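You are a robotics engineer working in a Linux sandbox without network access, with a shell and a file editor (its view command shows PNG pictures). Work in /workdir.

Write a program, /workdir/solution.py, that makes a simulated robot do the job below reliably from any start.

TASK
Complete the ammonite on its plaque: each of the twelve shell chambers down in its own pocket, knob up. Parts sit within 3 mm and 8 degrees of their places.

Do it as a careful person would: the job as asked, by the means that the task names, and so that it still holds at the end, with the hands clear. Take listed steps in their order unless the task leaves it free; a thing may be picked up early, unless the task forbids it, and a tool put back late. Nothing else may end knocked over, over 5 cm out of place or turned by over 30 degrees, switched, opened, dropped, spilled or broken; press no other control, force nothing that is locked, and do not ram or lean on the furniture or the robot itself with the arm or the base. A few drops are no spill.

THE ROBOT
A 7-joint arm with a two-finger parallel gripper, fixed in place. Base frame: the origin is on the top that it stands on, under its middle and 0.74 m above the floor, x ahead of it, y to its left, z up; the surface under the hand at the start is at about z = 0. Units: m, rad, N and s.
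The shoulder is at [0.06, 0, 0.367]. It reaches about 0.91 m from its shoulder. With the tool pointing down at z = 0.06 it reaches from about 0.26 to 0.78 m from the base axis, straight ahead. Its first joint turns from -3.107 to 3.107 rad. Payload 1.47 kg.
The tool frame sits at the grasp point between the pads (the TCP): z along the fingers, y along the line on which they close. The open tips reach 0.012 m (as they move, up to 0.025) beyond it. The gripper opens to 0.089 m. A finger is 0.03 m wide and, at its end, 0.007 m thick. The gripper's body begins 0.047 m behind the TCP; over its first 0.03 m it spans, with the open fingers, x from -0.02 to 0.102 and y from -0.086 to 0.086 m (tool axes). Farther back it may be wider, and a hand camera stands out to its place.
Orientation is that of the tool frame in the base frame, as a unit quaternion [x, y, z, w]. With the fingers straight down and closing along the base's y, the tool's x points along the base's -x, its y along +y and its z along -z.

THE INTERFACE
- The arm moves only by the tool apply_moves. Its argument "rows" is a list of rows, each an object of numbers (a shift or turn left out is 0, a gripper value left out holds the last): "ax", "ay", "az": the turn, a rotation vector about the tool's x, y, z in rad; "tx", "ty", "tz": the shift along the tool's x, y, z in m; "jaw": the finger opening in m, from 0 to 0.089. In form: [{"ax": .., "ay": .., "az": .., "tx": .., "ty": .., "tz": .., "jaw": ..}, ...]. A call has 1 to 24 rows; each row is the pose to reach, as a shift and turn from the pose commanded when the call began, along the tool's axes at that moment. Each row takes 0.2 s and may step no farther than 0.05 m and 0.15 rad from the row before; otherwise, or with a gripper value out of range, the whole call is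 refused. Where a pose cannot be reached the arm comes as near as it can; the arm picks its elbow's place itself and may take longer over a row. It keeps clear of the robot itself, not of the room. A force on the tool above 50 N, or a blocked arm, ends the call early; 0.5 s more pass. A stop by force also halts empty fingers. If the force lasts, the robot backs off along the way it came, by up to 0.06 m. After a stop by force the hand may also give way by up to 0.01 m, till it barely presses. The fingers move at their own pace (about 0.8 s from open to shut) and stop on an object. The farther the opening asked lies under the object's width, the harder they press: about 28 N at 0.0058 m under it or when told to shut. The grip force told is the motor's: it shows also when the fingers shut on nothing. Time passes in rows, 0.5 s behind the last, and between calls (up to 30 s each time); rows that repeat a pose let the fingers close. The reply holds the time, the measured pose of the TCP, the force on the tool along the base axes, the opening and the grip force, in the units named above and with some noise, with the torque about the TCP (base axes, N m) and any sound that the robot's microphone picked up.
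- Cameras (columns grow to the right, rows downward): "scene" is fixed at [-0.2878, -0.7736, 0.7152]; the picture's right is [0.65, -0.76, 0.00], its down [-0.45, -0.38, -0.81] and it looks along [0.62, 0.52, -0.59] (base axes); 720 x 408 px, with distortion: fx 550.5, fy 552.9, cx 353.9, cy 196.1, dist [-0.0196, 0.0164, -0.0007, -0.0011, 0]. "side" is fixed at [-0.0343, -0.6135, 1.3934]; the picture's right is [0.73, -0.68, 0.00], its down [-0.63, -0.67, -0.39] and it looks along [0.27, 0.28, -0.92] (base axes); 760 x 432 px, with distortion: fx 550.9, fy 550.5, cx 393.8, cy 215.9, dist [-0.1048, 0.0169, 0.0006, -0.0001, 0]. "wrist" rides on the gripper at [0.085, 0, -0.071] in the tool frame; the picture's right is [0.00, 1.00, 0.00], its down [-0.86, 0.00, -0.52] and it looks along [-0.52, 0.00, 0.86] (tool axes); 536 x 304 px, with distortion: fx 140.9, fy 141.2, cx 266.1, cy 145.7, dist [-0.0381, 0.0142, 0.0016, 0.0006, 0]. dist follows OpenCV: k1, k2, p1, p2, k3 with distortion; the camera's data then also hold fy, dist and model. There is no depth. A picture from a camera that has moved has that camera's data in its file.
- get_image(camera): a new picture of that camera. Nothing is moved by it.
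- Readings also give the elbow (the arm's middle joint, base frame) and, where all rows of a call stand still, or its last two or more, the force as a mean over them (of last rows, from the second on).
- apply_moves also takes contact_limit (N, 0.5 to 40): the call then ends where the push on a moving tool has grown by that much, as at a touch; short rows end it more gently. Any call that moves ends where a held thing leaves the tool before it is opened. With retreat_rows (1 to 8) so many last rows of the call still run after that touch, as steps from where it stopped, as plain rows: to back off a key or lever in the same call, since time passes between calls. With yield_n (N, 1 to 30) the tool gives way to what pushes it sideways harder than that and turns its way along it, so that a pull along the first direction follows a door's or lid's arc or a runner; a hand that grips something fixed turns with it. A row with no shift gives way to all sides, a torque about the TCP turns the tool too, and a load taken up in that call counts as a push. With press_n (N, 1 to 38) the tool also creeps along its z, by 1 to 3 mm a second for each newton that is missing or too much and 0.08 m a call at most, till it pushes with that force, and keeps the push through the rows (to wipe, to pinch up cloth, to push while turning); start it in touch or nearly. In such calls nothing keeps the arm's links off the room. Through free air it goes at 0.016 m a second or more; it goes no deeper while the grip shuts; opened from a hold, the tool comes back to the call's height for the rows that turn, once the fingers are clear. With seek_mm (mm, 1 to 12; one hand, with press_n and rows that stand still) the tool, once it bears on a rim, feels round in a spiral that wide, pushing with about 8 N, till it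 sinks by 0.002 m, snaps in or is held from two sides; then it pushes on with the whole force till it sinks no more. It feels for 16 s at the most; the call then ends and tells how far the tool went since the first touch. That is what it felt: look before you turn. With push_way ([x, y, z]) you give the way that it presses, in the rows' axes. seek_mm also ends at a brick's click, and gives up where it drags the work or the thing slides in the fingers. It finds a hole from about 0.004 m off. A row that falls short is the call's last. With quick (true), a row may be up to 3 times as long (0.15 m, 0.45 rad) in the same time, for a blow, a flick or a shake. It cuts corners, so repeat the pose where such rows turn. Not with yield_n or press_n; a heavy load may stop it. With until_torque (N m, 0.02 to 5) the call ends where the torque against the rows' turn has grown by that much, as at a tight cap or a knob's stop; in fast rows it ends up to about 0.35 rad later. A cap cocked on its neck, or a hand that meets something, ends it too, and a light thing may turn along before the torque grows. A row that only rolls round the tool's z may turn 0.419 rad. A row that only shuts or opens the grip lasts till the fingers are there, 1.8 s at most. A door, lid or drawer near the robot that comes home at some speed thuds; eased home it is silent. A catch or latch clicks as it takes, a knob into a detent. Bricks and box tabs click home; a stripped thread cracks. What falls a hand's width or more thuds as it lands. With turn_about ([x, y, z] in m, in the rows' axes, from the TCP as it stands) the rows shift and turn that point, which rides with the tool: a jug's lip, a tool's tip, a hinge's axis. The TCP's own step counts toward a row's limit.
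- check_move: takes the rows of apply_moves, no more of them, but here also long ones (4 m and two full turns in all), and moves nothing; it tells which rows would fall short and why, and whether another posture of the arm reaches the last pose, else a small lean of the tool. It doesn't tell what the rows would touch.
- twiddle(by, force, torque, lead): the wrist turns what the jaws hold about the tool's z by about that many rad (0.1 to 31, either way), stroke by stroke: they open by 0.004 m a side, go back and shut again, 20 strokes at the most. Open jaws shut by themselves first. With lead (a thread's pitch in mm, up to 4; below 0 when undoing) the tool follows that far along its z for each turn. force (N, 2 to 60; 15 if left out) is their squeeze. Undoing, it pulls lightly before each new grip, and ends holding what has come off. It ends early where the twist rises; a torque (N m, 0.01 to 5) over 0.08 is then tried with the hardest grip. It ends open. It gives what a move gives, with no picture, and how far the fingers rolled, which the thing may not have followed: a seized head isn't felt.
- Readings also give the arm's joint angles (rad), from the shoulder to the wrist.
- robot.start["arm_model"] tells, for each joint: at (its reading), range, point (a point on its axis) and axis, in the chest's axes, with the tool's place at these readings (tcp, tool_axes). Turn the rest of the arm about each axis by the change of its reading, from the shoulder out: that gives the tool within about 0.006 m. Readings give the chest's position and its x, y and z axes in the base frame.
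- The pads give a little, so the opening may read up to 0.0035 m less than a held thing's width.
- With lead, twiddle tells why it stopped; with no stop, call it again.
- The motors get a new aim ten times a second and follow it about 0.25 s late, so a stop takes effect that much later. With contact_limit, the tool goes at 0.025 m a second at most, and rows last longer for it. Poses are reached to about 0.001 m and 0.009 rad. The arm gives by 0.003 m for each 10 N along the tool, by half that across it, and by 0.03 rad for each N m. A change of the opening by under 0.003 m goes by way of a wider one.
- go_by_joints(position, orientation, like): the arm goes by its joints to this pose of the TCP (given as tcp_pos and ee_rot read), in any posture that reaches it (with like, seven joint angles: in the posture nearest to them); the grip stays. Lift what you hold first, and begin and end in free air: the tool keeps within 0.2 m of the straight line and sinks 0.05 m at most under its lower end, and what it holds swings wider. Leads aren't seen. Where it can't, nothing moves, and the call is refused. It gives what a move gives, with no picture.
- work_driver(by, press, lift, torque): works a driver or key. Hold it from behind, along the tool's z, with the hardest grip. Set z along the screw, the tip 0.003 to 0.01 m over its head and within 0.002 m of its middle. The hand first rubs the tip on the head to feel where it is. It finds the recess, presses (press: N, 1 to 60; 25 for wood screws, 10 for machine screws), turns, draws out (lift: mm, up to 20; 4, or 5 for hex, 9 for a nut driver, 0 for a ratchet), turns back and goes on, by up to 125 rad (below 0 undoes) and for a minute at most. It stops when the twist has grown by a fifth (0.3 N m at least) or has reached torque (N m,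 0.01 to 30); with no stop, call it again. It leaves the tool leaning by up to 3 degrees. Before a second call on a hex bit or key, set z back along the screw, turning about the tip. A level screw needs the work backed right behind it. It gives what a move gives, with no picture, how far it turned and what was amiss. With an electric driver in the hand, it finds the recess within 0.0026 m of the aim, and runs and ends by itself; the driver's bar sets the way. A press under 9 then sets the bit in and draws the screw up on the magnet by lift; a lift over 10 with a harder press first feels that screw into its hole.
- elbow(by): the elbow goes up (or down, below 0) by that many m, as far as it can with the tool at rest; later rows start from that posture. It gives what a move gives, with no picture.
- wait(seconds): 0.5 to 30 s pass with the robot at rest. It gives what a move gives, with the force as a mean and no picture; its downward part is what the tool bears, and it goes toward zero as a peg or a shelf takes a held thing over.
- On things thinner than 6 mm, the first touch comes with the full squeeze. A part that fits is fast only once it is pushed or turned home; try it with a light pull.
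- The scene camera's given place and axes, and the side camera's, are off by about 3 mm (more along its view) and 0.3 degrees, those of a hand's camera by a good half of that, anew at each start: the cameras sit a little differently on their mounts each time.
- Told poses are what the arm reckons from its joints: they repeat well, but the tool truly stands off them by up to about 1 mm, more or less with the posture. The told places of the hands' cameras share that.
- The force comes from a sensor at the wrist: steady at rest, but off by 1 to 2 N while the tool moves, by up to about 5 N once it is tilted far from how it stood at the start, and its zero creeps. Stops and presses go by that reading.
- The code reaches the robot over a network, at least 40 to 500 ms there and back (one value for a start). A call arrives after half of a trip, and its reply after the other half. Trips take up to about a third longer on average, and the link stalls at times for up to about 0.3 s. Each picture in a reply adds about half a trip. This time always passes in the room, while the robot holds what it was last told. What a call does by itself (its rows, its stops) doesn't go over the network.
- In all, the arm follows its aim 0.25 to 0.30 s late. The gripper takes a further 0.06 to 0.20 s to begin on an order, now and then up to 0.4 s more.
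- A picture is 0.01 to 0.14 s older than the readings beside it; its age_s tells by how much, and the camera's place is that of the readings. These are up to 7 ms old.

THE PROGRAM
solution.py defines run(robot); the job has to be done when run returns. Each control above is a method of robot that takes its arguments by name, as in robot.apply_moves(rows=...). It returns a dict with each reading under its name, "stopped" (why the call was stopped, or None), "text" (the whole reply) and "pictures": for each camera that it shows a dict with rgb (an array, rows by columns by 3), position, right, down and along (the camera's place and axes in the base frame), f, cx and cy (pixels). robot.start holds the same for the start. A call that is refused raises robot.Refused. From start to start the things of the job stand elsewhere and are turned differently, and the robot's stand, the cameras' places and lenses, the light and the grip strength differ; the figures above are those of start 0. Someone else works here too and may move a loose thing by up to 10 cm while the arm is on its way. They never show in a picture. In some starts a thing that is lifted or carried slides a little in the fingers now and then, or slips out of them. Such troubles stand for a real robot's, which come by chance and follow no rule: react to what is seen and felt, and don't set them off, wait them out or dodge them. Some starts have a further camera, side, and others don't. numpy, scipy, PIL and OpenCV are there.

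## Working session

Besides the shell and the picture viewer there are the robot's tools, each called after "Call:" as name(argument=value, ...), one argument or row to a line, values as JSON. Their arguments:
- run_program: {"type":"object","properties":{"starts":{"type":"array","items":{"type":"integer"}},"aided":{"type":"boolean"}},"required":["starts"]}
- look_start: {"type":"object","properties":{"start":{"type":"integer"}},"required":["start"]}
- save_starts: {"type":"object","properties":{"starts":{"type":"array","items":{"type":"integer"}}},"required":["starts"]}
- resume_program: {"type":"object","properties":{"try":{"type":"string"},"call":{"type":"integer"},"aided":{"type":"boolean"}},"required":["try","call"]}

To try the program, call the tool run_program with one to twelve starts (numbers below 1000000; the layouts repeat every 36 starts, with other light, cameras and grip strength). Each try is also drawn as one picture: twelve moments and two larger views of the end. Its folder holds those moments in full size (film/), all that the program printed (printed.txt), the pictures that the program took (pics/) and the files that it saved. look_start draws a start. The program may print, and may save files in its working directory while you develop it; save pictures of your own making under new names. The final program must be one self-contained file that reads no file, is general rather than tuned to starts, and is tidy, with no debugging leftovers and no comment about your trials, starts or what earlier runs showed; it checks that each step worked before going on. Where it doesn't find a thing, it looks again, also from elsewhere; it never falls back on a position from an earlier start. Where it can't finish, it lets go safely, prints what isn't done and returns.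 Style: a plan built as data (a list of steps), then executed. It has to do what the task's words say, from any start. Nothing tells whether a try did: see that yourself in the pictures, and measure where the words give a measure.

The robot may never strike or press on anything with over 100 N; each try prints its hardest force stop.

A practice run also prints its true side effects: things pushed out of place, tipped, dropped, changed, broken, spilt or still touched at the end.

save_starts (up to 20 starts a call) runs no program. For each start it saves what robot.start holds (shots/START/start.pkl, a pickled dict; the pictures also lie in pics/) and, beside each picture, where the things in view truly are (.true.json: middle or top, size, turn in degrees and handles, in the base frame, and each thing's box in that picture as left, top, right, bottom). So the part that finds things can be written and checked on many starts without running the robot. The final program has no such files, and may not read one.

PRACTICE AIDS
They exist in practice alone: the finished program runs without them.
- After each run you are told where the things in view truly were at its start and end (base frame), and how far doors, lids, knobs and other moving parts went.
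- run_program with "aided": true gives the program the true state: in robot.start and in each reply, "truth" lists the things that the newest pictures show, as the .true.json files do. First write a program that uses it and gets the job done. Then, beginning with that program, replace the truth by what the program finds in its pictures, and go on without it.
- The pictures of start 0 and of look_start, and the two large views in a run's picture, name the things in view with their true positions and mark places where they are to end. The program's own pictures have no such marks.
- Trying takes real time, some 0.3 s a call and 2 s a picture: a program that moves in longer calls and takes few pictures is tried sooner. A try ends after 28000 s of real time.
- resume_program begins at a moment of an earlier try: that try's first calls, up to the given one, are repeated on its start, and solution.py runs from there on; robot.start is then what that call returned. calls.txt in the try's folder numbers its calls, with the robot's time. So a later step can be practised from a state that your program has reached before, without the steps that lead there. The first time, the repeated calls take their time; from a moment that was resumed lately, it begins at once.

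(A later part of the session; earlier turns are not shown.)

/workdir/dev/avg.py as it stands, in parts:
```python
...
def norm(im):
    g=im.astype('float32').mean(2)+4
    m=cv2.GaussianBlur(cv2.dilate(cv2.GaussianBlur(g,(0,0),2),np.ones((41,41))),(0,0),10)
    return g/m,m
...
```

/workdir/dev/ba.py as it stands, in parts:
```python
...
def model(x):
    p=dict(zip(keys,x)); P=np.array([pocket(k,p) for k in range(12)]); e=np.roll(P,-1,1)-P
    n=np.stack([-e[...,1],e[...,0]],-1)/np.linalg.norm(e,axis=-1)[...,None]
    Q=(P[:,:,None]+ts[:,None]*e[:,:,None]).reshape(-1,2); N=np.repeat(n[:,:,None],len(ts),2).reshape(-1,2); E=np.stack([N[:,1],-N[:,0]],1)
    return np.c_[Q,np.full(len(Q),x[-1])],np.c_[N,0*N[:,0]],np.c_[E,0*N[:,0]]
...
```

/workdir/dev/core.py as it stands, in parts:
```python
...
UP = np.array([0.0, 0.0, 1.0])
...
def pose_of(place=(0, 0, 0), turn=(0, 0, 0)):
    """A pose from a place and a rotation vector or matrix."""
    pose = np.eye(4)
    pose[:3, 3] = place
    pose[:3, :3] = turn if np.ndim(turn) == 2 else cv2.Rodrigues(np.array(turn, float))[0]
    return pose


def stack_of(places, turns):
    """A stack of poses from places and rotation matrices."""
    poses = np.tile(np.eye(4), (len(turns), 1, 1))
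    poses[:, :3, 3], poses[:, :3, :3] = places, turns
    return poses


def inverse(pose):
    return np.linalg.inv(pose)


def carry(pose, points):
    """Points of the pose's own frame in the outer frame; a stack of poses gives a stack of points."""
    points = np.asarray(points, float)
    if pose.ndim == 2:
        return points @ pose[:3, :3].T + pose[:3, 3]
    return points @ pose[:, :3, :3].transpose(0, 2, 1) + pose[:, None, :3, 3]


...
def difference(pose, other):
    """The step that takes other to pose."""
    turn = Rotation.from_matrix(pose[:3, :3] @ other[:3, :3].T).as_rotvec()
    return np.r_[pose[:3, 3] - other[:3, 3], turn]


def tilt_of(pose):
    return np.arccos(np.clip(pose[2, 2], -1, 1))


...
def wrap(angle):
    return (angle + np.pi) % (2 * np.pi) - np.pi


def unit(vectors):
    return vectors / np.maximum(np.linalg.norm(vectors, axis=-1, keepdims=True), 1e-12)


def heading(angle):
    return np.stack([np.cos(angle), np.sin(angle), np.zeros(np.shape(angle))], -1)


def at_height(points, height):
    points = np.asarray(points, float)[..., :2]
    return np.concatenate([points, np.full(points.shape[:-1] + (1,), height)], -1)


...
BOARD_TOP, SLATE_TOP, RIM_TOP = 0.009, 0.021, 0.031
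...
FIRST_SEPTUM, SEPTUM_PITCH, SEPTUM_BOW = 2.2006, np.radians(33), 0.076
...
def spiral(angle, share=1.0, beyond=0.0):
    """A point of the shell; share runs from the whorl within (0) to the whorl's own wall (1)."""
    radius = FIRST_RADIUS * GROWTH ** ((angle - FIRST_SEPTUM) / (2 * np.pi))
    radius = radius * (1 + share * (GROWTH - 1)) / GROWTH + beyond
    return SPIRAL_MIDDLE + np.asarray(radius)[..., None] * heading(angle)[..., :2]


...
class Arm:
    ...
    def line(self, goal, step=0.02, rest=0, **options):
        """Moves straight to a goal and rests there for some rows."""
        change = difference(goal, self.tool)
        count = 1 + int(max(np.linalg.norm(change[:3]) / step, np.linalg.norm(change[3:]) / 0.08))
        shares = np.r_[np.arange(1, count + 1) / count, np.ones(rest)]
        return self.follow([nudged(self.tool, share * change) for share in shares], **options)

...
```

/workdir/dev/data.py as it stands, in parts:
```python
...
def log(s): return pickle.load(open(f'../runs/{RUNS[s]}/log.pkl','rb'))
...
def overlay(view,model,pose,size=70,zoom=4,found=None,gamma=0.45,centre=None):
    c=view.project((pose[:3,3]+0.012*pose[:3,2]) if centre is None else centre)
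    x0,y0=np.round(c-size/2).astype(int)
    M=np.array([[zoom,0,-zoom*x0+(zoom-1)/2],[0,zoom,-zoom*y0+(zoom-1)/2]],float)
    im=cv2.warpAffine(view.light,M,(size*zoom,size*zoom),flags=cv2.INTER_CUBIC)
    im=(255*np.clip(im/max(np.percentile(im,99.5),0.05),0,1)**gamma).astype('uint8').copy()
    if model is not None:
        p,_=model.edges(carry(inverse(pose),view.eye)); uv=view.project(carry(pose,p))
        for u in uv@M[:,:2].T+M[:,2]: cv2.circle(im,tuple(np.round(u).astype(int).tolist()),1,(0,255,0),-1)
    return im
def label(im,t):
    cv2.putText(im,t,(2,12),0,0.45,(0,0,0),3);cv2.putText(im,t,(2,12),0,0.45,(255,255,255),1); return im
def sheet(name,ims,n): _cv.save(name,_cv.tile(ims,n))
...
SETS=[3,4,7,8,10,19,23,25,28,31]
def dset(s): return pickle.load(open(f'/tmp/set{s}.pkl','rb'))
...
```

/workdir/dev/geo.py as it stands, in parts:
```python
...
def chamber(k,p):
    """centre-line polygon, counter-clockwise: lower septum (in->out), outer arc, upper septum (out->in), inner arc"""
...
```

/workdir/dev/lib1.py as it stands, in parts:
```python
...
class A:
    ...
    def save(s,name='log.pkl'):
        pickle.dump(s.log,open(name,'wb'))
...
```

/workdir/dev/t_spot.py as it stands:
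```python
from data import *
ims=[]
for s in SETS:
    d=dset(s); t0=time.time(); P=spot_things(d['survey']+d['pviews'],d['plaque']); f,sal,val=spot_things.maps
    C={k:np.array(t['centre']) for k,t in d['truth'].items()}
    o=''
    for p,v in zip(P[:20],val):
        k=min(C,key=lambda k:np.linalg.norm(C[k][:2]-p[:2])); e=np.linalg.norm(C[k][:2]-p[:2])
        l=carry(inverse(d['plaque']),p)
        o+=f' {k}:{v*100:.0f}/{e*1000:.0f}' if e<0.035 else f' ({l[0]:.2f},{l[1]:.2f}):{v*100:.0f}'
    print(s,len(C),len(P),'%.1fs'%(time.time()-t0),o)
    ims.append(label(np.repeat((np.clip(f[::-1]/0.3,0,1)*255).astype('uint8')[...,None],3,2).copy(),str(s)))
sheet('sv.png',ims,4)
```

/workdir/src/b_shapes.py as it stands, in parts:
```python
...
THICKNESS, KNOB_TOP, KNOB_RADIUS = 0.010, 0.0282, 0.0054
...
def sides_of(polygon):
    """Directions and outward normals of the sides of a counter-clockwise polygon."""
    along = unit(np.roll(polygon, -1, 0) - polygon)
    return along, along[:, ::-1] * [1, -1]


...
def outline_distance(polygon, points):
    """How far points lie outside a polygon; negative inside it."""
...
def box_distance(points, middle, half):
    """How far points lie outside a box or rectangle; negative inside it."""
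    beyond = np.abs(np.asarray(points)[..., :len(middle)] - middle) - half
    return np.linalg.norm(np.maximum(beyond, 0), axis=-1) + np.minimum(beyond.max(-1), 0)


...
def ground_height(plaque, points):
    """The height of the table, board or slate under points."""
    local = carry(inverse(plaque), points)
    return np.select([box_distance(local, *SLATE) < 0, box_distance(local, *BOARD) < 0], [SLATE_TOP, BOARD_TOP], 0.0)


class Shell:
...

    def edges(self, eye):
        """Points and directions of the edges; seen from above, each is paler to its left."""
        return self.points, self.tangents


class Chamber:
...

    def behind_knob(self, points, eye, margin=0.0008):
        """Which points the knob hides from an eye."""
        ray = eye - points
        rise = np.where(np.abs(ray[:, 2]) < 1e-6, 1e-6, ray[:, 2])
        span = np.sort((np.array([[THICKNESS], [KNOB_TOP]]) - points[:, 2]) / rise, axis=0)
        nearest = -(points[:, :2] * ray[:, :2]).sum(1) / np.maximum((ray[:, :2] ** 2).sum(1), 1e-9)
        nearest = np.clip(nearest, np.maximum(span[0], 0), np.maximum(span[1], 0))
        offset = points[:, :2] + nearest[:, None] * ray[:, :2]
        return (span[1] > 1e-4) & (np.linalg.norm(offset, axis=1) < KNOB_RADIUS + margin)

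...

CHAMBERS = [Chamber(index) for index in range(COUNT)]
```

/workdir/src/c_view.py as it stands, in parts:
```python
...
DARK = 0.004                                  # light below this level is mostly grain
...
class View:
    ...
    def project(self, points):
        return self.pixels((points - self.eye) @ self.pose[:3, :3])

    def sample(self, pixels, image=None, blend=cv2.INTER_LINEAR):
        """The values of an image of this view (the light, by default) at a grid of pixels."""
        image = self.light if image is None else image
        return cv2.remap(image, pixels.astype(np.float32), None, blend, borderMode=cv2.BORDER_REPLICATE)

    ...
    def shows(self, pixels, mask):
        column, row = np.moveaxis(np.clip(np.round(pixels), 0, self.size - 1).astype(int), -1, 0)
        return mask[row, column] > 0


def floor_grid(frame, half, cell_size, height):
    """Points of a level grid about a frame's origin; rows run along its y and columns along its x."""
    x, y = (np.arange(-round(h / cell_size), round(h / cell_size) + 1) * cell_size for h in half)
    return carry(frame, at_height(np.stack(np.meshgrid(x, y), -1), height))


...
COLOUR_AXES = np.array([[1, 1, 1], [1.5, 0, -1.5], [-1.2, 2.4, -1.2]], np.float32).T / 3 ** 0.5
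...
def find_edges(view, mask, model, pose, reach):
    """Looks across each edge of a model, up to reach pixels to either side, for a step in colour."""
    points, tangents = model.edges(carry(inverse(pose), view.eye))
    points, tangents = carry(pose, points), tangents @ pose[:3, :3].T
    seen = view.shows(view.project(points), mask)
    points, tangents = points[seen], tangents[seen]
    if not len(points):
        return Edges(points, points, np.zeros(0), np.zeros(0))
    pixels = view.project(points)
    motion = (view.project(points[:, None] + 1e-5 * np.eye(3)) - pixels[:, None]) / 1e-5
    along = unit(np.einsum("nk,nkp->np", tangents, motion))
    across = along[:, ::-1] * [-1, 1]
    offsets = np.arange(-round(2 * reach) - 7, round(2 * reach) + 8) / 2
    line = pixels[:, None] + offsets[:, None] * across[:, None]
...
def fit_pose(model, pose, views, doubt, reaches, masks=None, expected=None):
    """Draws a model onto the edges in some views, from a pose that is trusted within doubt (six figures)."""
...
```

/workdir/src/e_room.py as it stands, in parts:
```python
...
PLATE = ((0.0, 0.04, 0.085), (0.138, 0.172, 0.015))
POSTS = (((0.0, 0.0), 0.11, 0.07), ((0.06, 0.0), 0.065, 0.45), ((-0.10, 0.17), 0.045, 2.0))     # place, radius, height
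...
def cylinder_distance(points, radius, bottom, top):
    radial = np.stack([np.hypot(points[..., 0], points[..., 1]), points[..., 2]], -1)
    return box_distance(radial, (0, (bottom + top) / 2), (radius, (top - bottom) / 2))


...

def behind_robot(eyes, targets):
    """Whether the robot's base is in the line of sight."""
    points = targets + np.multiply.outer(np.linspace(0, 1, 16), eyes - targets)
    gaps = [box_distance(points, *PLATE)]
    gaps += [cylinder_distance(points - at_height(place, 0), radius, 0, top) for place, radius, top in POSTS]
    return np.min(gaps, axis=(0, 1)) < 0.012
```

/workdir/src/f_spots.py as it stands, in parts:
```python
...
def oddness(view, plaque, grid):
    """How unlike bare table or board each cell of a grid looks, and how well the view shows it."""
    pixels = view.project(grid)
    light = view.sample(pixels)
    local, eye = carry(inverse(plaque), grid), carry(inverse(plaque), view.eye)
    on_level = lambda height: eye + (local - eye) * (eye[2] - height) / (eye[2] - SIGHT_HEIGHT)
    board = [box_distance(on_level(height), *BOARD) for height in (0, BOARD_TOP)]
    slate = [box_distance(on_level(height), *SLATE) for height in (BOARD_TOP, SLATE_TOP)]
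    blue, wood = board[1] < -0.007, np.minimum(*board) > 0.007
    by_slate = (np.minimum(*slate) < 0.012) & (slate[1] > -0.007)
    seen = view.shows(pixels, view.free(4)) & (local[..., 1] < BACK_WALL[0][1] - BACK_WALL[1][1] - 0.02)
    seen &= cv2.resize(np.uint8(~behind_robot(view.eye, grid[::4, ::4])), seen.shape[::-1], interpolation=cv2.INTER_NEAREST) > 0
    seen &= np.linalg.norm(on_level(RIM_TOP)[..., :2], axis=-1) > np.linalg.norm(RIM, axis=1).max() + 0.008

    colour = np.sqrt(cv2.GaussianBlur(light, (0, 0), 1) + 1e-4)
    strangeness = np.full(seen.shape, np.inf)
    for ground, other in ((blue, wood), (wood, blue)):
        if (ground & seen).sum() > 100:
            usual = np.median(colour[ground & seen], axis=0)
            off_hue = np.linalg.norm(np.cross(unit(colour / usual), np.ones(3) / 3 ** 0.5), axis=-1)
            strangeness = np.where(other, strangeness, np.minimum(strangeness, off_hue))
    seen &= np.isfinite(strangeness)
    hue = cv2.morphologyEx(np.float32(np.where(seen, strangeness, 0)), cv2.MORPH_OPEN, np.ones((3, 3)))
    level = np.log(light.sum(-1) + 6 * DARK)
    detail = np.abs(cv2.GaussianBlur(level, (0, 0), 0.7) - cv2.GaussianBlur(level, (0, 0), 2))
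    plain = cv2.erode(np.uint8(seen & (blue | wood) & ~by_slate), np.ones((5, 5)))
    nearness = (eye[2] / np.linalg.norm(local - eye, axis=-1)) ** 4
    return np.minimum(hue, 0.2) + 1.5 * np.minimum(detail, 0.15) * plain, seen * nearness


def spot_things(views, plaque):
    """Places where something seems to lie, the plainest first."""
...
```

View /workdir/view/sv.png

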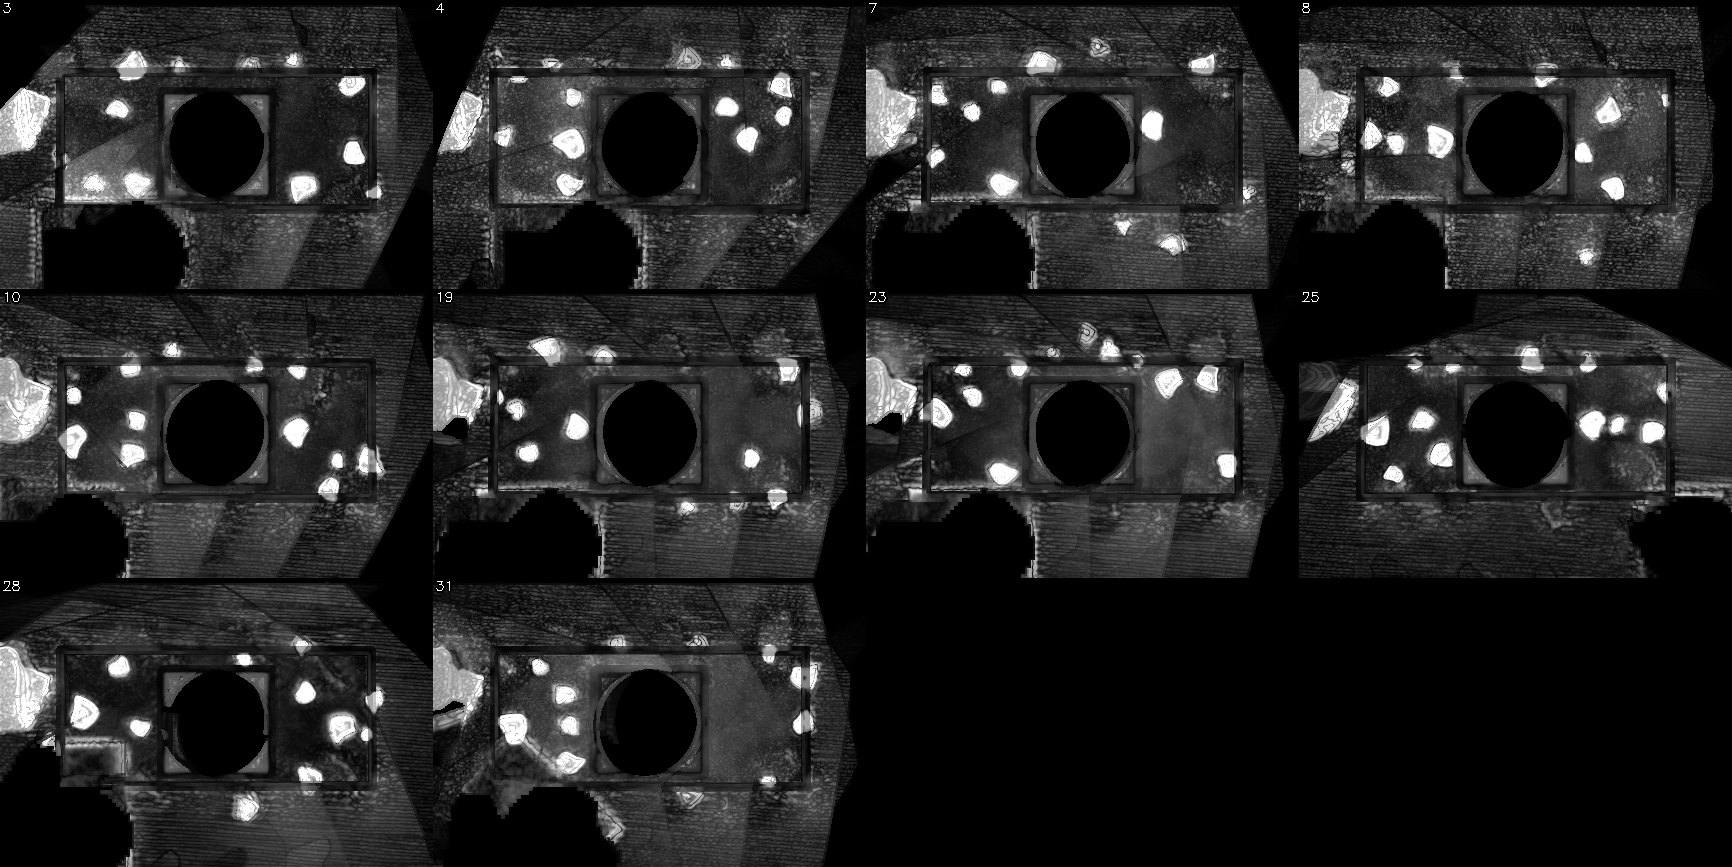

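```bash
cd /workdir; python - <<'E'
s=open('src/e_room.py').read()
i=s.index('def behind_robot')
s=s[:i]+'''def behind_robot(eyes, targets):
    """Whether the robot's base is in the line of sight."""
    rays = (eyes - targets) / np.maximum((eyes - targets)[..., 2:], 0.01)
    points = np.array([targets + rays * np.minimum(height - targets[..., 2:], (eyes - targets)[..., 2:])
                       for height in (0.02, 0.07, 0.1, 0.15, 0.2, 0.27)])
    gaps = [box_distance(points, *PLATE)]
    gaps += [cylinder_distance(points - at_height(place, 0), radius, 0, top) for place, radius, top in POSTS]
    return np.min(gaps, axis=(0, 1)) < 0.008
'''
open('src/e_room.py','w').write(s)

s=open('src/b_shapes.py').read()
i=s.index('    def behind_knob'); j=s.index('CHAMBERS = ')
s=s[:i]+'''    def behind_knob(self, points, eyes):
        ray = eyes - points
        rise = np.where(np.abs(ray[..., 2]) < 1e-6, 1e-6, ray[..., 2])
        enter, leave = np.sort([(THICKNESS - points[..., 2]) / rise, (KNOB_TOP - points[..., 2]) / rise], axis=0)
        nearest = -(points[..., :2] * ray[..., :2]).sum(-1) / np.maximum((ray[..., :2] ** 2).sum(-1), 1e-9)
        nearest = np.clip(nearest, np.maximum(enter, 0), np.maximum(leave, 0))
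        offset = points[..., :2] + nearest[..., None] * ray[..., :2]
        return (leave > 1e-4) & (np.linalg.norm(offset, axis=-1) < KNOB_RADIUS + 0.0008)

    def behind_body(self, points, eyes):
        hidden, low = np.zeros(points.shape[:2], bool), eyes[:, 0, 2] < THICKNESS
        ray = eyes[low] - points[low]
        share = (THICKNESS - points[low, :, 2:]) / np.minimum(ray[..., 2:], -1e-6)
        hidden[low] = outline_distance(self.outline, points[low] + share * ray) < 0.0008
        return hidden

    def edges(self, eyes):
        """For a stack of eyes in the chamber's frame: edge points, their directions, and which of them are in sight."""
        eyes = eyes[:, None]
        height, steepness = eyes[..., 2], np.abs(unit(eyes)[..., 2])
        top, cap = at_height(self.rim, THICKNESS), at_height(KNOB_RADIUS * self.ring, KNOB_TOP)
        facing, front = (unit(eyes - top) * self.normals).sum(-1), (unit(eyes - cap) * self.ring).sum(-1)
        along, around = np.cross(UP, self.normals), np.cross(UP, self.ring)
        turned = ((eyes[..., :2] - self.outline) * sides_of(self.outline)[1]).sum(-1) > 0
        flanks = KNOB_RADIUS * unit(np.cross(UP, eyes)) * [[1], [-1]]
        body = [(top, along, (facing > 0) | (height > THICKNESS)), (at_height(top, 0), along, (facing > 0.15) | (height < 0))]
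        body += [(at_height(self.outline, level), UP, (turned != np.roll(turned, 1, 1)) & (steepness < 0.85))
                 for level in (0.3 * THICKNESS, 0.7 * THICKNESS)]
        knob = [(cap, around, (front > 0) | (height > KNOB_TOP)),
                (at_height(cap, THICKNESS), around, (front > 0.15) & (height > THICKNESS))]
        knob += [(at_height(flanks, level), UP, steepness < 0.95) for level in np.arange(0.013, KNOB_TOP, 0.004)]
        parts = []
        for group, behind in ((body, self.behind_knob), (knob, self.behind_body)):
            spread = [np.broadcast_arrays(points, tangents, seen[..., None]) for points, tangents, seen in group]
            points, tangents, seen = (np.concatenate(part, axis=1) for part in zip(*spread))
            parts.append((points, tangents, seen[..., 0] & ~behind(points, eyes)))
        return [np.concatenate(part, axis=1) for part in zip(*parts)]


'''+s[j:]
s=s.replace('''    def edges(self, eye):
        """Points and directions of the edges; seen from above, each is paler to its left."""
        return self.points, self.tangents
''','''    def edges(self, eyes):
        """As for a chamber; seen from above, each edge is paler to its left."""
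        return self.points[None], self.tangents[None], np.ones((1, len(self.points)), bool)
''')
open('src/b_shapes.py','w').write(s)

s=open('src/c_view.py').read()
s=s.replace('''    points, tangents = model.edges(carry(inverse(pose), view.eye))
    points, tangents = carry(pose, points), tangents @ pose[:3, :3].T
    seen = view.shows(view.project(points), mask)
''','''    (points,), (tangents,), (seen,) = model.edges(carry(inverse(pose), [view.eye]))
    points, tangents = carry(pose, points), tangents @ pose[:3, :3].T
    seen = seen & view.shows(view.project(points), mask)
''')
open('src/c_view.py','w').write(s)
s=open('dev/data.py').read()
s=s.replace("p,_=model.edges(carry(inverse(pose),view.eye)); uv","p,_,ok=model.edges(carry(inverse(pose),[view.eye])); p=p[ok]; uv")
open('dev/data.py','w').write(s)

s=open('src/f_spots.py').read()
s=s.replace('''    blue, wood = board[1] < -0.007, np.minimum(*board) > 0.007
    by_slate = (np.minimum(*slate) < 0.012) & (slate[1] > -0.007)
''','''    grounds = [np.minimum(*board) > 0.006, (board[1] < -0.006) & (np.minimum(*slate) > 0.01), slate[1] < -0.006]
    border = ~np.any(grounds, axis=0)
''')
s=s.replace('''    seen &= cv2.resize(np.uint8(~behind_robot(view.eye, grid[::4, ::4])), seen.shape[::-1], interpolation=cv2.INTER_NEAREST) > 0
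''','''    seen &= cv2.resize(np.uint8(behind_robot(view.eye, grid[::3, ::3])), seen.shape[::-1]) == 0
''')
s=s.replace('''    for ground, other in ((blue, wood), (wood, blue)):
        if (ground & seen).sum() > 100:
            usual = np.median(colour[ground & seen], axis=0)
            off_hue = np.linalg.norm(np.cross(unit(colour / usual), np.ones(3) / 3 ** 0.5), axis=-1)
            strangeness = np.where(other, strangeness, np.minimum(strangeness, off_hue))
''','''    for ground in grounds:
        if (ground & seen).sum() > 100:
            usual = np.median(colour[ground & seen], axis=0)
            off_hue = np.linalg.norm(np.cross(unit(colour / usual), np.ones(3) / 3 ** 0.5), axis=-1)
            strangeness = np.where(ground | border, np.minimum(strangeness, off_hue), strangeness)
''')
s=s.replace("np.uint8(seen & (blue | wood) & ~by_slate)","np.uint8(seen & ~border)")
s=s.replace("* plain, seen * nearness","* plain, seen * nearness * (0.3 + 0.7 * plain)")
i=s.index('    fused = ')
s=s[:i]+'''    blur = lambda image: cv2.GaussianBlur(np.float32(image), (0, 0), 3.5)
    total = weight.sum(0)
    trust = np.minimum(total / (blur(total) + 0.02), 1)
    fused = blur(trust * (odd * weight).sum(0) / (total + 0.03)) / (blur(trust) + 0.1)
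    disc = lambda size: cv2.getStructuringElement(cv2.MORPH_ELLIPSE, (size, size))
    salience = cv2.GaussianBlur(cv2.morphologyEx(fused, cv2.MORPH_TOPHAT, disc(31)), (0, 0), 2)
    peaks = (salience == cv2.dilate(salience, disc(23))) & (salience > 0.02)
    spot_things.maps = fused, salience, np.sort(salience[peaks])[::-1]
    return grid[peaks][np.argsort(-salience[peaks])]
'''
open('src/f_spots.py','w').write(s)
E
cat > src/g_search.py <<'E'


# ---------------------------------------------------------------- telling which chamber lies how

SEARCH_CELL, SEARCH_HALF, SEARCH_SHIFT, BINS = 0.0015, 56, 16, 8
SEARCH_LEVELS = np.arange(0, 0.075, 0.003)


def edge_volume(view, place):
    """How well a view bears out an edge of each direction at each point about a place: [level, bin, row, column]."""
    grid = floor_grid(pose_of(at_height(place, 0)), (SEARCH_HALF * SEARCH_CELL,) * 2, SEARCH_CELL, 0)
    free = view.free(3)
    volume = []
    for height in SEARCH_LEVELS:
        pixels = view.project(at_height(grid, height))
        level = cv2.GaussianBlur(np.log(view.sample(pixels) + DARK), (0, 0), 0.6) @ COLOUR_AXES
        level = level - cv2.GaussianBlur(level, (0, 0), 3)
        dy, dx = np.gradient(level, axis=(0, 1))
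        xx, yy, xy = (dx * dx).sum(-1), (dy * dy).sum(-1), (dx * dy).sum(-1)
        strength = (xx + yy) / (xx + yy + 0.07 ** 2)
        across = np.arctan2(2 * xy, xx - yy) - 2 * np.pi * np.arange(BINS)[:, None, None] / BINS
        support = np.where(view.shows(pixels, free), strength * np.cos(across), 0.15)
        volume.append([cv2.GaussianBlur(np.float32(layer), (0, 0), 0.7) for layer in support])
    return np.array(volume)


def attitudes(chamber, tilts):
    """Turns in which a chamber may lie: tilted by the given angles, or, for None, fallen on a side."""
    if tilts is None:
        hull = ConvexHull(chamber.corners).equations[:, :3]
        ups = -hull[np.abs(hull[:, 2]) < 0.9]
        ups = ups[~np.triu(ups @ ups.T > np.cos(0.2), 1).any(0)]
    else:
        ups = np.concatenate([np.cos(tilt) * UP + np.sin(tilt) * heading(np.linspace(0, 2 * np.pi, 1 + int(26 * np.sin(tilt)), False))
                              for tilt in tilts])
    leans = Rotation.from_rotvec(unit(np.cross(ups, UP)) * np.arccos(ups[:, 2:])).as_matrix()
    yaws = np.linspace(0, 2 * np.pi, int(max(chamber.radius, 0.022) * 2 * np.pi / 0.004), endpoint=False)
    return (Rotation.from_rotvec(yaws[:, None] * UP).as_matrix()[:, None] @ leans).reshape(-1, 3, 3)


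def likely_poses(chamber, turns, floors, place, views, volumes, count):
    """The poses near a place, on one of some floors, whose edges the views bear out best."""
    centre = turns @ [0, 0, THICKNESS * 0.7]
    sunk = (chamber.corners @ turns[:, 2].T).min(0)
    poses = np.concatenate([stack_of(at_height(place - centre, 0) + (floor - sunk)[:, None] * UP, turns) for floor in floors])
    side = 2 * SEARCH_SHIFT + 1
    totals, counts = np.zeros((len(poses), side, side), np.float32), np.zeros(len(poses))
    for view, volume in zip(views, volumes):
        points, tangents, seen = chamber.edges(np.einsum("nij,ni->nj", poses[:, :3, :3], view.eye - poses[:, :3, 3]))
        points, tangents = carry(poses, points), tangents @ poses[:, :3, :3].transpose(0, 2, 1)
        across = np.cross(tangents, view.eye - points)
        bins = np.round(np.arctan2(across[..., 1], across[..., 0]) * BINS / np.pi).astype(int) % BINS
        levels = np.clip(np.round(points[..., 2] / SEARCH_LEVELS[1]), 0, len(SEARCH_LEVELS) - 1).astype(int)
        cells = np.round((points[..., :2] - place[:2]) / SEARCH_CELL).astype(int) + SEARCH_HALF - SEARCH_SHIFT
        cells = np.clip(cells, 0, 2 * (SEARCH_HALF - SEARCH_SHIFT))
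        windows = np.lib.stride_tricks.sliding_window_view(volume, (side, side), axis=(2, 3))
        for index, mask in enumerate(seen):
            totals[index] += windows[levels[index, mask], bins[index, mask], cells[index, mask, 1], cells[index, mask, 0]].sum(0)
        counts += seen.sum(1)
    best = totals.reshape(len(poses), -1).argmax(1)
    merits = totals.max((1, 2)) / (counts + 20)
    poses[:, :2, 3] += (np.c_[best % side, best // side] - SEARCH_SHIFT) * SEARCH_CELL
    chosen = []
    for index in np.argsort(-merits)[:200]:
        if len(chosen) < count and all(np.linalg.norm(difference(poses[index], other)[3:]) > 0.5 for _, other in chosen):
            chosen.append((merits[index], poses[index]))
    return chosen


def recognise(views, place, plaque, indices):
    """Which of some chambers lies at a place: (index, fit) of the best match."""
    volumes = [edge_volume(view, place) for view in views]
    floors = np.unique(ground_height(plaque, place + 0.03 * heading(np.arange(8) * np.pi / 4)))
    masks = [view.free() for view in views]
    fits = []
    for tilts in ((0,), (0.23, 0.48), None):
        guesses = [(merit, index, pose) for index in indices for merit, pose in
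                   likely_poses(CHAMBERS[index], attitudes(CHAMBERS[index], tilts), floors, place, views, volumes, 3)]
        for merit, index, pose in sorted(guesses, key=lambda guess: -guess[0])[:10]:
            fit = fit_pose(CHAMBERS[index], pose, views, [0.004] * 3 + [0.2] * 3, (4, 3, 3, 2, 2, 1.5, 1.5), masks)
            fits.append((index, fit, tilts, merit))
        if max(fit.score for _, fit, *_ in fits) > recognise.enough:
            break
    recognise.fits = sorted(fits, key=lambda found: -found[1].score)
    return recognise.fits[0][:2]
recognise.enough = 0.75
E
cd dev; ./mk.sh; python t_spot.py | cut -c1-250; cat > t_rec.py <<'E'
from data import *
import sys
rng=np.random.default_rng(0)
for s in map(int,sys.argv[1:]):
    d=dset(s); ims=[]
    for k,E in sorted(d['close'].items()):
        V=[v for v,t in E]; t=E[-1][1] or d['truth'][k]; t0=time.time()
        if len(V)<2 or (E[0][1] or t)['centre']!=t['centre']: print(s,k,'skip'); continue
        place=at_height(t['centre'],0.018)+np.r_[rng.normal(0,0.006,2),0]
        i,f=recognise(V,place,d['plaque'],range(12))
        c=CHAMBERS[i]; mid=carry(f.pose,[*(c.outline.max(0)+c.outline.min(0))/2,0.0145]); e=(mid-t['centre'])*1000
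        ey=np.degrees(wrap(np.arctan2(f.pose[1,0],f.pose[0,0])-np.radians(t['yaw'])))
        ok=i==k and np.linalg.norm(e)<3 and abs(np.degrees(tilt_of(f.pose))-t['tilt'])<7 and abs(ey)<8
        other=max([x[1].score for x in recognise.fits if x[0]!=i]+[0])
        print(s,k,'ok ' if ok else 'BAD %d'%i,'tilt %d/%.0f yaw %.0f'%(t['tilt'],np.degrees(tilt_of(f.pose)),ey),e.round(1),'%.2f vs %.2f'%(f.score,other),'%.1fs'%(time.time()-t0),flush=True)
        if not ok or f.score<0.65: ims+=[label(overlay(v,c,f.pose,size=80,zoom=3,centre=np.array(t['centre'])),f'{s}:{k}>{i} {sc:.2f}') for v,sc in zip(V,f.scores)]
    pickle.dump(ims,open(f'/tmp/ims{s}.pkl','wb'))
E
OMP_NUM_THREADS=1 python t_rec.py 3 > /tmp/a.txt & OMP_NUM_THREADS=1 python t_rec.py 19; wait; cat /tmp/a.txt
```

```text
3 12 37 1.9s  7:28/8 9:24/13 6:23/2 10:21/15 0:18/10 11:17/7 2:14/2 4:12/6 8:12/13 3:12/2 5:11/11 (-0.48,0.01):11 (-0.48,0.11):8 (-0.08,-0.28):7 (-0.36,-0.13):7 (-0.09,-0.22):6 (-0.41,-0.12):5 (0.41,0.10):5 (-0.08,-0.35):5 (0.42,0.05):5
4 12 44 1.9s  5:28/4 7:27/7 3:26/1 10:24/15 6:22/3 8:20/9 4:18/1 11:17/5 0:16/11 (-0.47,0.03):14 1:14/7 2:13/7 9:11/7 (-0.03,-0.33):9 (-0.03,-0.24):7 (-0.04,-0.18):7 (-0.52,-0.01):7 (-0.33,-0.13):7 (-0.38,0.23):6 (0.42,0.04):6
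7 12 34 1.9s  9:27/1 1:26/3 4:24/4 6:24/1 10:21/7 2:20/4 11:20/5 7:19/14 8:17/9 3:16/7 0:15/8 5:10/7 (-0.12,-0.34):9 (-0.42,-0.14):9 (-0.47,0.04):8 (-0.13,-0.24):8 (-0.27,-0.13):6 (-0.31,-0.14):6 (-0.43,0.01):5 (-0.43,0.08):5
8 12 37 2.2s  5:27/4 8:26/7 7:25/9 4:23/7 6:23/3 9:19/20 10:19/8 11:18/13 3:17/11 2:12/7 0:12/6 1:10/9 (-0.18,-0.36):9 (-0.47,0.05):8 (-0.29,-0.14):7 (-0.42,0.11):6 (-0.36,-0.12):5 (-0.17,-0.27):5 (-0.17,-0.20):5 (-0.21,-0.18):4
10 12 33 2.1s  9:25/2 1:25/1 7:23/10 5:22/8 4:22/7 0:21/3 11:21/6 6:21/6 2:20/8 10:19/24 8:19/3 3:17/8 (-0.23,-0.28):9 (-0.46,0.05):8 (-0.36,-0.13):7 (-0.23,-0.34):7 (-0.42,0.12):5 (-0.02,0.15):5 (0.35,-0.19):4 (-0.54,-0.23):4
19 12 34 2.0s  4:26/4 3:25/1 2:23/4 8:22/1 10:22/6 11:21/11 6:16/4 0:16/12 7:16/6 9:13/13 (-0.42,-0.14):11 (-0.12,-0.36):10 5:9/9 (-0.13,-0.23):7 (-0.30,-0.14):7 (-0.36,-0.14):7 (-0.45,0.03):6 (-0.42,0.11):5 (0.09,0.16):4 (-0.35,0.16):4
23 12 43 2.1s  7:26/5 4:25/6 6:22/7 10:22/15 2:22/4 3:22/7 11:21/17 8:19/7 9:18/6 (-0.42,-0.15):12 5:11/20 (-0.13,-0.36):10 1:10/4 0:9/5 (-0.12,-0.24):8 (-0.54,-0.29):7 (-0.27,-0.13):6 (-0.44,0.04):5 (-0.34,-0.14):5 (-0.43,0.11):4
25 12 28 1.9s  7:27/8 6:25/3 8:25/10 4:24/3 9:24/5 0:23/1 11:22/12 10:19/16 (-0.43,0.08):19 5:18/14 3:17/11 1:15/6 2:13/8 (0.42,-0.15):8 (0.32,-0.18):6 (-0.48,0.12):5 (-0.36,-0.18):4 (0.37,0.21):4 (0.34,-0.14):4 (-0.21,-0.19):4
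28 12 37 1.9s  5:30/5 6:24/5 2:24/5 4:24/2 9:23/19 7:21/10 11:19/8 8:19/6 10:19/19 0:18/6 3:17/2 1:15/11 (-0.22,-0.35):10 (-0.23,-0.08):10 (-0.48,0.01):9 (-0.34,-0.05):8 (-0.23,-0.22):6 (-0.45,-0.19):6 (-0.50,0.13):4 (-0.39,-0.17):4
31 12 39 2.1s  1:21/3 10:21/21 7:21/13 6:19/3 11:18/17 4:18/2 0:16/4 3:16/10 8:15/15 2:12/7 (-0.09,-0.27):10 (-0.45,0.03):10 5:10/9 (-0.02,0.15):9 9:9/8 (-0.12,0.15):8 (-0.34,-0.18):7 (-0.43,0.08):6 (-0.35,0.14):6 (-0.37,-0.25):5
19 0 ok  tilt 90/93 yaw -2 [ 0.7  0.2 -1.8] 0.78 vs 0.77 15.2s
19 1 ok  tilt 0/2 yaw -0 [ 0.3  1.  -0.4] 0.65 vs 0.59 12.2s
19 2 ok  tilt 0/2 yaw -1 [ 1.1 -0.6 -2.5] 0.49 vs 0.46 4.8s
19 3 ok  tilt 0/2 yaw -0 [ 0.1  0.3 -1.7] 0.84 vs 0.68 0.5s
19 4 ok  tilt 0/1 yaw 1 [-0.1 -0.1  0.2] 0.63 vs 0.51 4.6s
19 5 ok  tilt 17/10 yaw 0 [ 1.8  0.  -2.1] 0.77 vs 0.62 0.5s
19 6 ok  tilt 18/15 yaw 1 [-0.1  0.4  0.5] 0.61 vs 0.54 8.6s
19 7 ok  tilt 19/16 yaw 1 [-0.7  0.3 -1.7] 0.86 vs 0.71 0.5s
19 8 ok  tilt 0/2 yaw -0 [ 0.2 -0.1 -1.1] 0.75 vs 0.59 4.5s
19 9 ok  tilt 14/12 yaw 2 [-0.2 -0.3  0.2] 0.83 vs 0.69 0.6s
19 10 ok  tilt 0/2 yaw 1 [ 0.4  0.2 -0.6] 0.68 vs 0.54 9.2s
19 11 ok  tilt 10/9 yaw -0 [ 0.4 -0.   0.5] 0.74 vs 0.53 9.0s
3 0 ok  tilt 107/110 yaw 3 [ 0.4  0.1 -2.9] 0.78 vs 0.68 8.5s
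3 1 ok  tilt 0/1 yaw 0 [-1.2 -0.8 -0.6] 0.89 vs 0.80 0.8s
3 2 ok  tilt 19/18 yaw 0 [-0.7 -0.6  0. ] 0.82 vs 0.65 6.8s
3 3 ok  tilt 29/28 yaw -0 [-1.   0.5 -0.6] 0.89 vs 0.80 6.9s
3 4 ok  tilt 0/1 yaw 1 [-1.  -1.4 -0.6] 0.88 vs 0.71 0.8s
3 5 ok  tilt 15/14 yaw -1 [-1.3 -0.7 -0.2] 0.87 vs 0.72 4.5s
3 6 ok  tilt 0/1 yaw 1 [-1.3 -0.6 -0.3] 0.70 vs 0.54 4.7s
3 7 ok  tilt 0/1 yaw 1 [-0.7  0.3 -1.3] 0.92 vs 0.75 0.5s
3 8 ok  tilt 0/1 yaw -0 [-1.  -0.6  0.3] 0.76 vs 0.66 0.5s
3 9 ok  tilt 0/1 yaw 0 [-0.   0.1 -1.5] 0.87 vs 0.68 0.6s
3 10 ok  tilt 0/3 yaw 0 [-0.8  0.7 -1. ] 0.90 vs 0.70 0.5s
3 11 ok  tilt 10/9 yaw 0 [-0.9 -0.3 -0.9] 0.83 vs 0.59 0.6s
```

```bash
cd /workdir/dev; cat >> t_rec.py <<'E'
    pickle.dump(R,open(f'/tmp/rec{s}.pkl','wb'))
E
sed -i 's/d=dset(s); ims=\[\]/d=dset(s); ims=[]; R={}/; s/^        other=max/        R[k]=(ok,[(x[0],x[1]) for x in recognise.fits]); other=max/' t_rec.py
export OMP_NUM_THREADS=1; python t_rec.py 3 4 7 8 10 > /tmp/a.txt & python t_rec.py 19 23 25 28 31 > /tmp/b.txt; wait; cat /tmp/a.txt /tmp/b.txt | grep -v " ok  tilt 0/"; cat > t_col.py <<'E'
from data import *
im=np.full((700,1400,3),60,'uint8'); cols=[(255,120,0),(255,255,220),(150,70,40),(255,230,0)]
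for s in SETS:
    d=dset(s); R=pickle.load(open(f'/tmp/rec{s}.pkl','rb'))
    ref=np.median(np.concatenate([v.sample(v.project(carry(d['plaque'],at_height(spiral(FIRST_SEPTUM+np.radians(np.arange(402,432,3))[:,None]+0*np.zeros(5),np.linspace(.2,.8,5)),RIM_TOP)))).reshape(-1,3) for v in d['pviews']]),0)
    print(s,np.log(ref[:2]/ref[1:]))
    for k,(ok,F) in R.items():
        if not ok: continue
        f=F[0][1]; c=CHAMBERS[k]; S=[]
        for v,_ in d['close'][k]:
            p=at_height(0.8*c.rim,THICKNESS*.7); p=p[~c.behind_knob(p,carry(inverse(f.pose),v.eye))]
            S.append(v.sample(v.project(carry(f.pose,p))[None])[0])
        for w,off in ((1,0),(ref/ref[1],700)):
            L=np.log(np.concatenate(S)/w+0.001); x=np.c_[L[:,0]-L[:,1],L[:,1]-L[:,2]]; x=x[x.sum(1)>=np.median(x.sum(1))]; m=np.median(x,0)
            cv2.putText(im,str(k),(int(off+100+m[0]*220),int(600-m[1]*180)),0,0.4,cols[k%4],1)
for off in (0,700):
  for g in (0,1,2): cv2.line(im,(off+100+g*220,0),(off+100+g*220,700),(0,0,0)); cv2.line(im,(off,600-g*180),(off+700,600-g*180),(0,0,0))
_=__import__('cv').save('col.png',im)
E
python t_col.py
```

```text
3 0 ok  tilt 107/110 yaw 3 [ 0.4  0.1 -2.9] 0.78 vs 0.68 8.0s
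3 2 ok  tilt 19/18 yaw 0 [-0.7 -0.6  0. ] 0.82 vs 0.65 5.0s
3 3 ok  tilt 29/28 yaw -0 [-1.   0.5 -0.6] 0.89 vs 0.80 5.5s
3 5 ok  tilt 15/14 yaw -1 [-1.3 -0.7 -0.2] 0.87 vs 0.72 4.4s
3 11 ok  tilt 10/9 yaw 0 [-0.9 -0.3 -0.9] 0.83 vs 0.59 0.6s
4 0 BAD 0 tilt 90/99 yaw -163 [-0.7  2.4 -0.2] 0.80 vs 0.75 5.1s
7 0 ok  tilt 90/90 yaw -3 [ 0.  -0.2  1.2] 0.77 vs 0.75 12.7s
7 10 ok  tilt 11/10 yaw -0 [-0.4  0.2  0.5] 0.91 vs 0.69 0.5s
7 11 ok  tilt 10/8 yaw -1 [ 0.9  0.3 -2.6] 0.85 vs 0.70 0.6s
8 1 BAD 9 tilt 107/2 yaw -150 [  4.5 -12.4   5.8] 0.58 vs 0.57 8.9s
8 2 BAD 1 tilt 0/88 yaw 105 [-13.9 -17.4 -12.8] 0.62 vs 0.62 8.9s
10 2 ok  tilt 113/114 yaw 2 [ 1.2  1.2 -1.5] 0.67 vs 0.55 4.9s
19 0 ok  tilt 90/93 yaw -2 [ 0.7  0.2 -1.8] 0.78 vs 0.77 12.9s
19 5 ok  tilt 17/10 yaw 0 [ 1.8  0.  -2.1] 0.77 vs 0.62 0.6s
19 6 ok  tilt 18/15 yaw 1 [-0.1  0.4  0.5] 0.61 vs 0.54 9.9s
19 7 ok  tilt 19/16 yaw 1 [-0.7  0.3 -1.7] 0.86 vs 0.71 0.6s
19 9 ok  tilt 14/12 yaw 2 [-0.2 -0.3  0.2] 0.83 vs 0.69 0.6s
19 11 ok  tilt 10/9 yaw -0 [ 0.4 -0.   0.5] 0.74 vs 0.53 13.9s
23 3 BAD 3 tilt 90/92 yaw 12 [ 1.9  1.3 -2.2] 0.77 vs 0.75 9.9s
25 3 skip
25 5 skip
25 7 skip
25 10 skip
28 1 BAD 0 tilt 90/30 yaw 93 [-1.9  3.3  7.4] 0.62 vs 0.59 9.2s
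28 3 ok  tilt 27/29 yaw 1 [-0.1  0.3  0.7] 0.85 vs 0.74 5.6s
28 7 ok  tilt 16/12 yaw -1 [ 0.5 -0.3 -1.1] 0.88 vs 0.62 0.6s
31 5 ok  tilt 16/15 yaw 1 [-0.5 -0.4  0.6] 0.79 vs 0.71 5.3s
31 9 ok  tilt 11/8 yaw 1 [-0.1 -0.4 -2.7] 0.78 vs 0.71 0.9s
3 [0.19 0.62]
4 [-0.05  0.46]
7 [0.02 0.47]
8 [0.05 0.59]
10 [-0.04  0.4 ]
19 [0.14 0.68]
23 [0.33 0.86]
25 [0.1  0.57]
28 [0.12 0.65]
31 [0.16 0.84]
```

View /workdir/view/col.png

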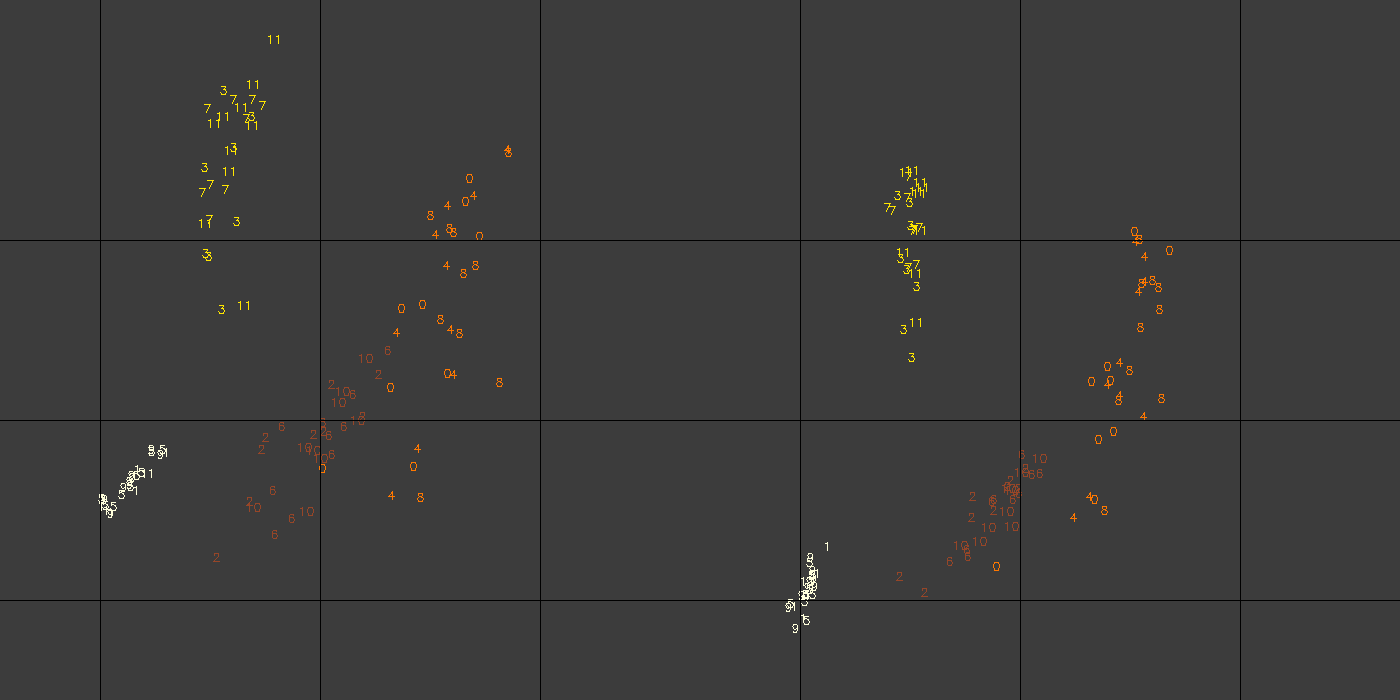

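```bash
cd /workdir/dev; python - <<'E'
from data import *
ims=sum((pickle.load(open(f'/tmp/ims{s}.pkl','rb')) for s in SETS),[])
print(len(ims)); sheet('bad.png',ims[:36],6)
E
```

```text
24
```

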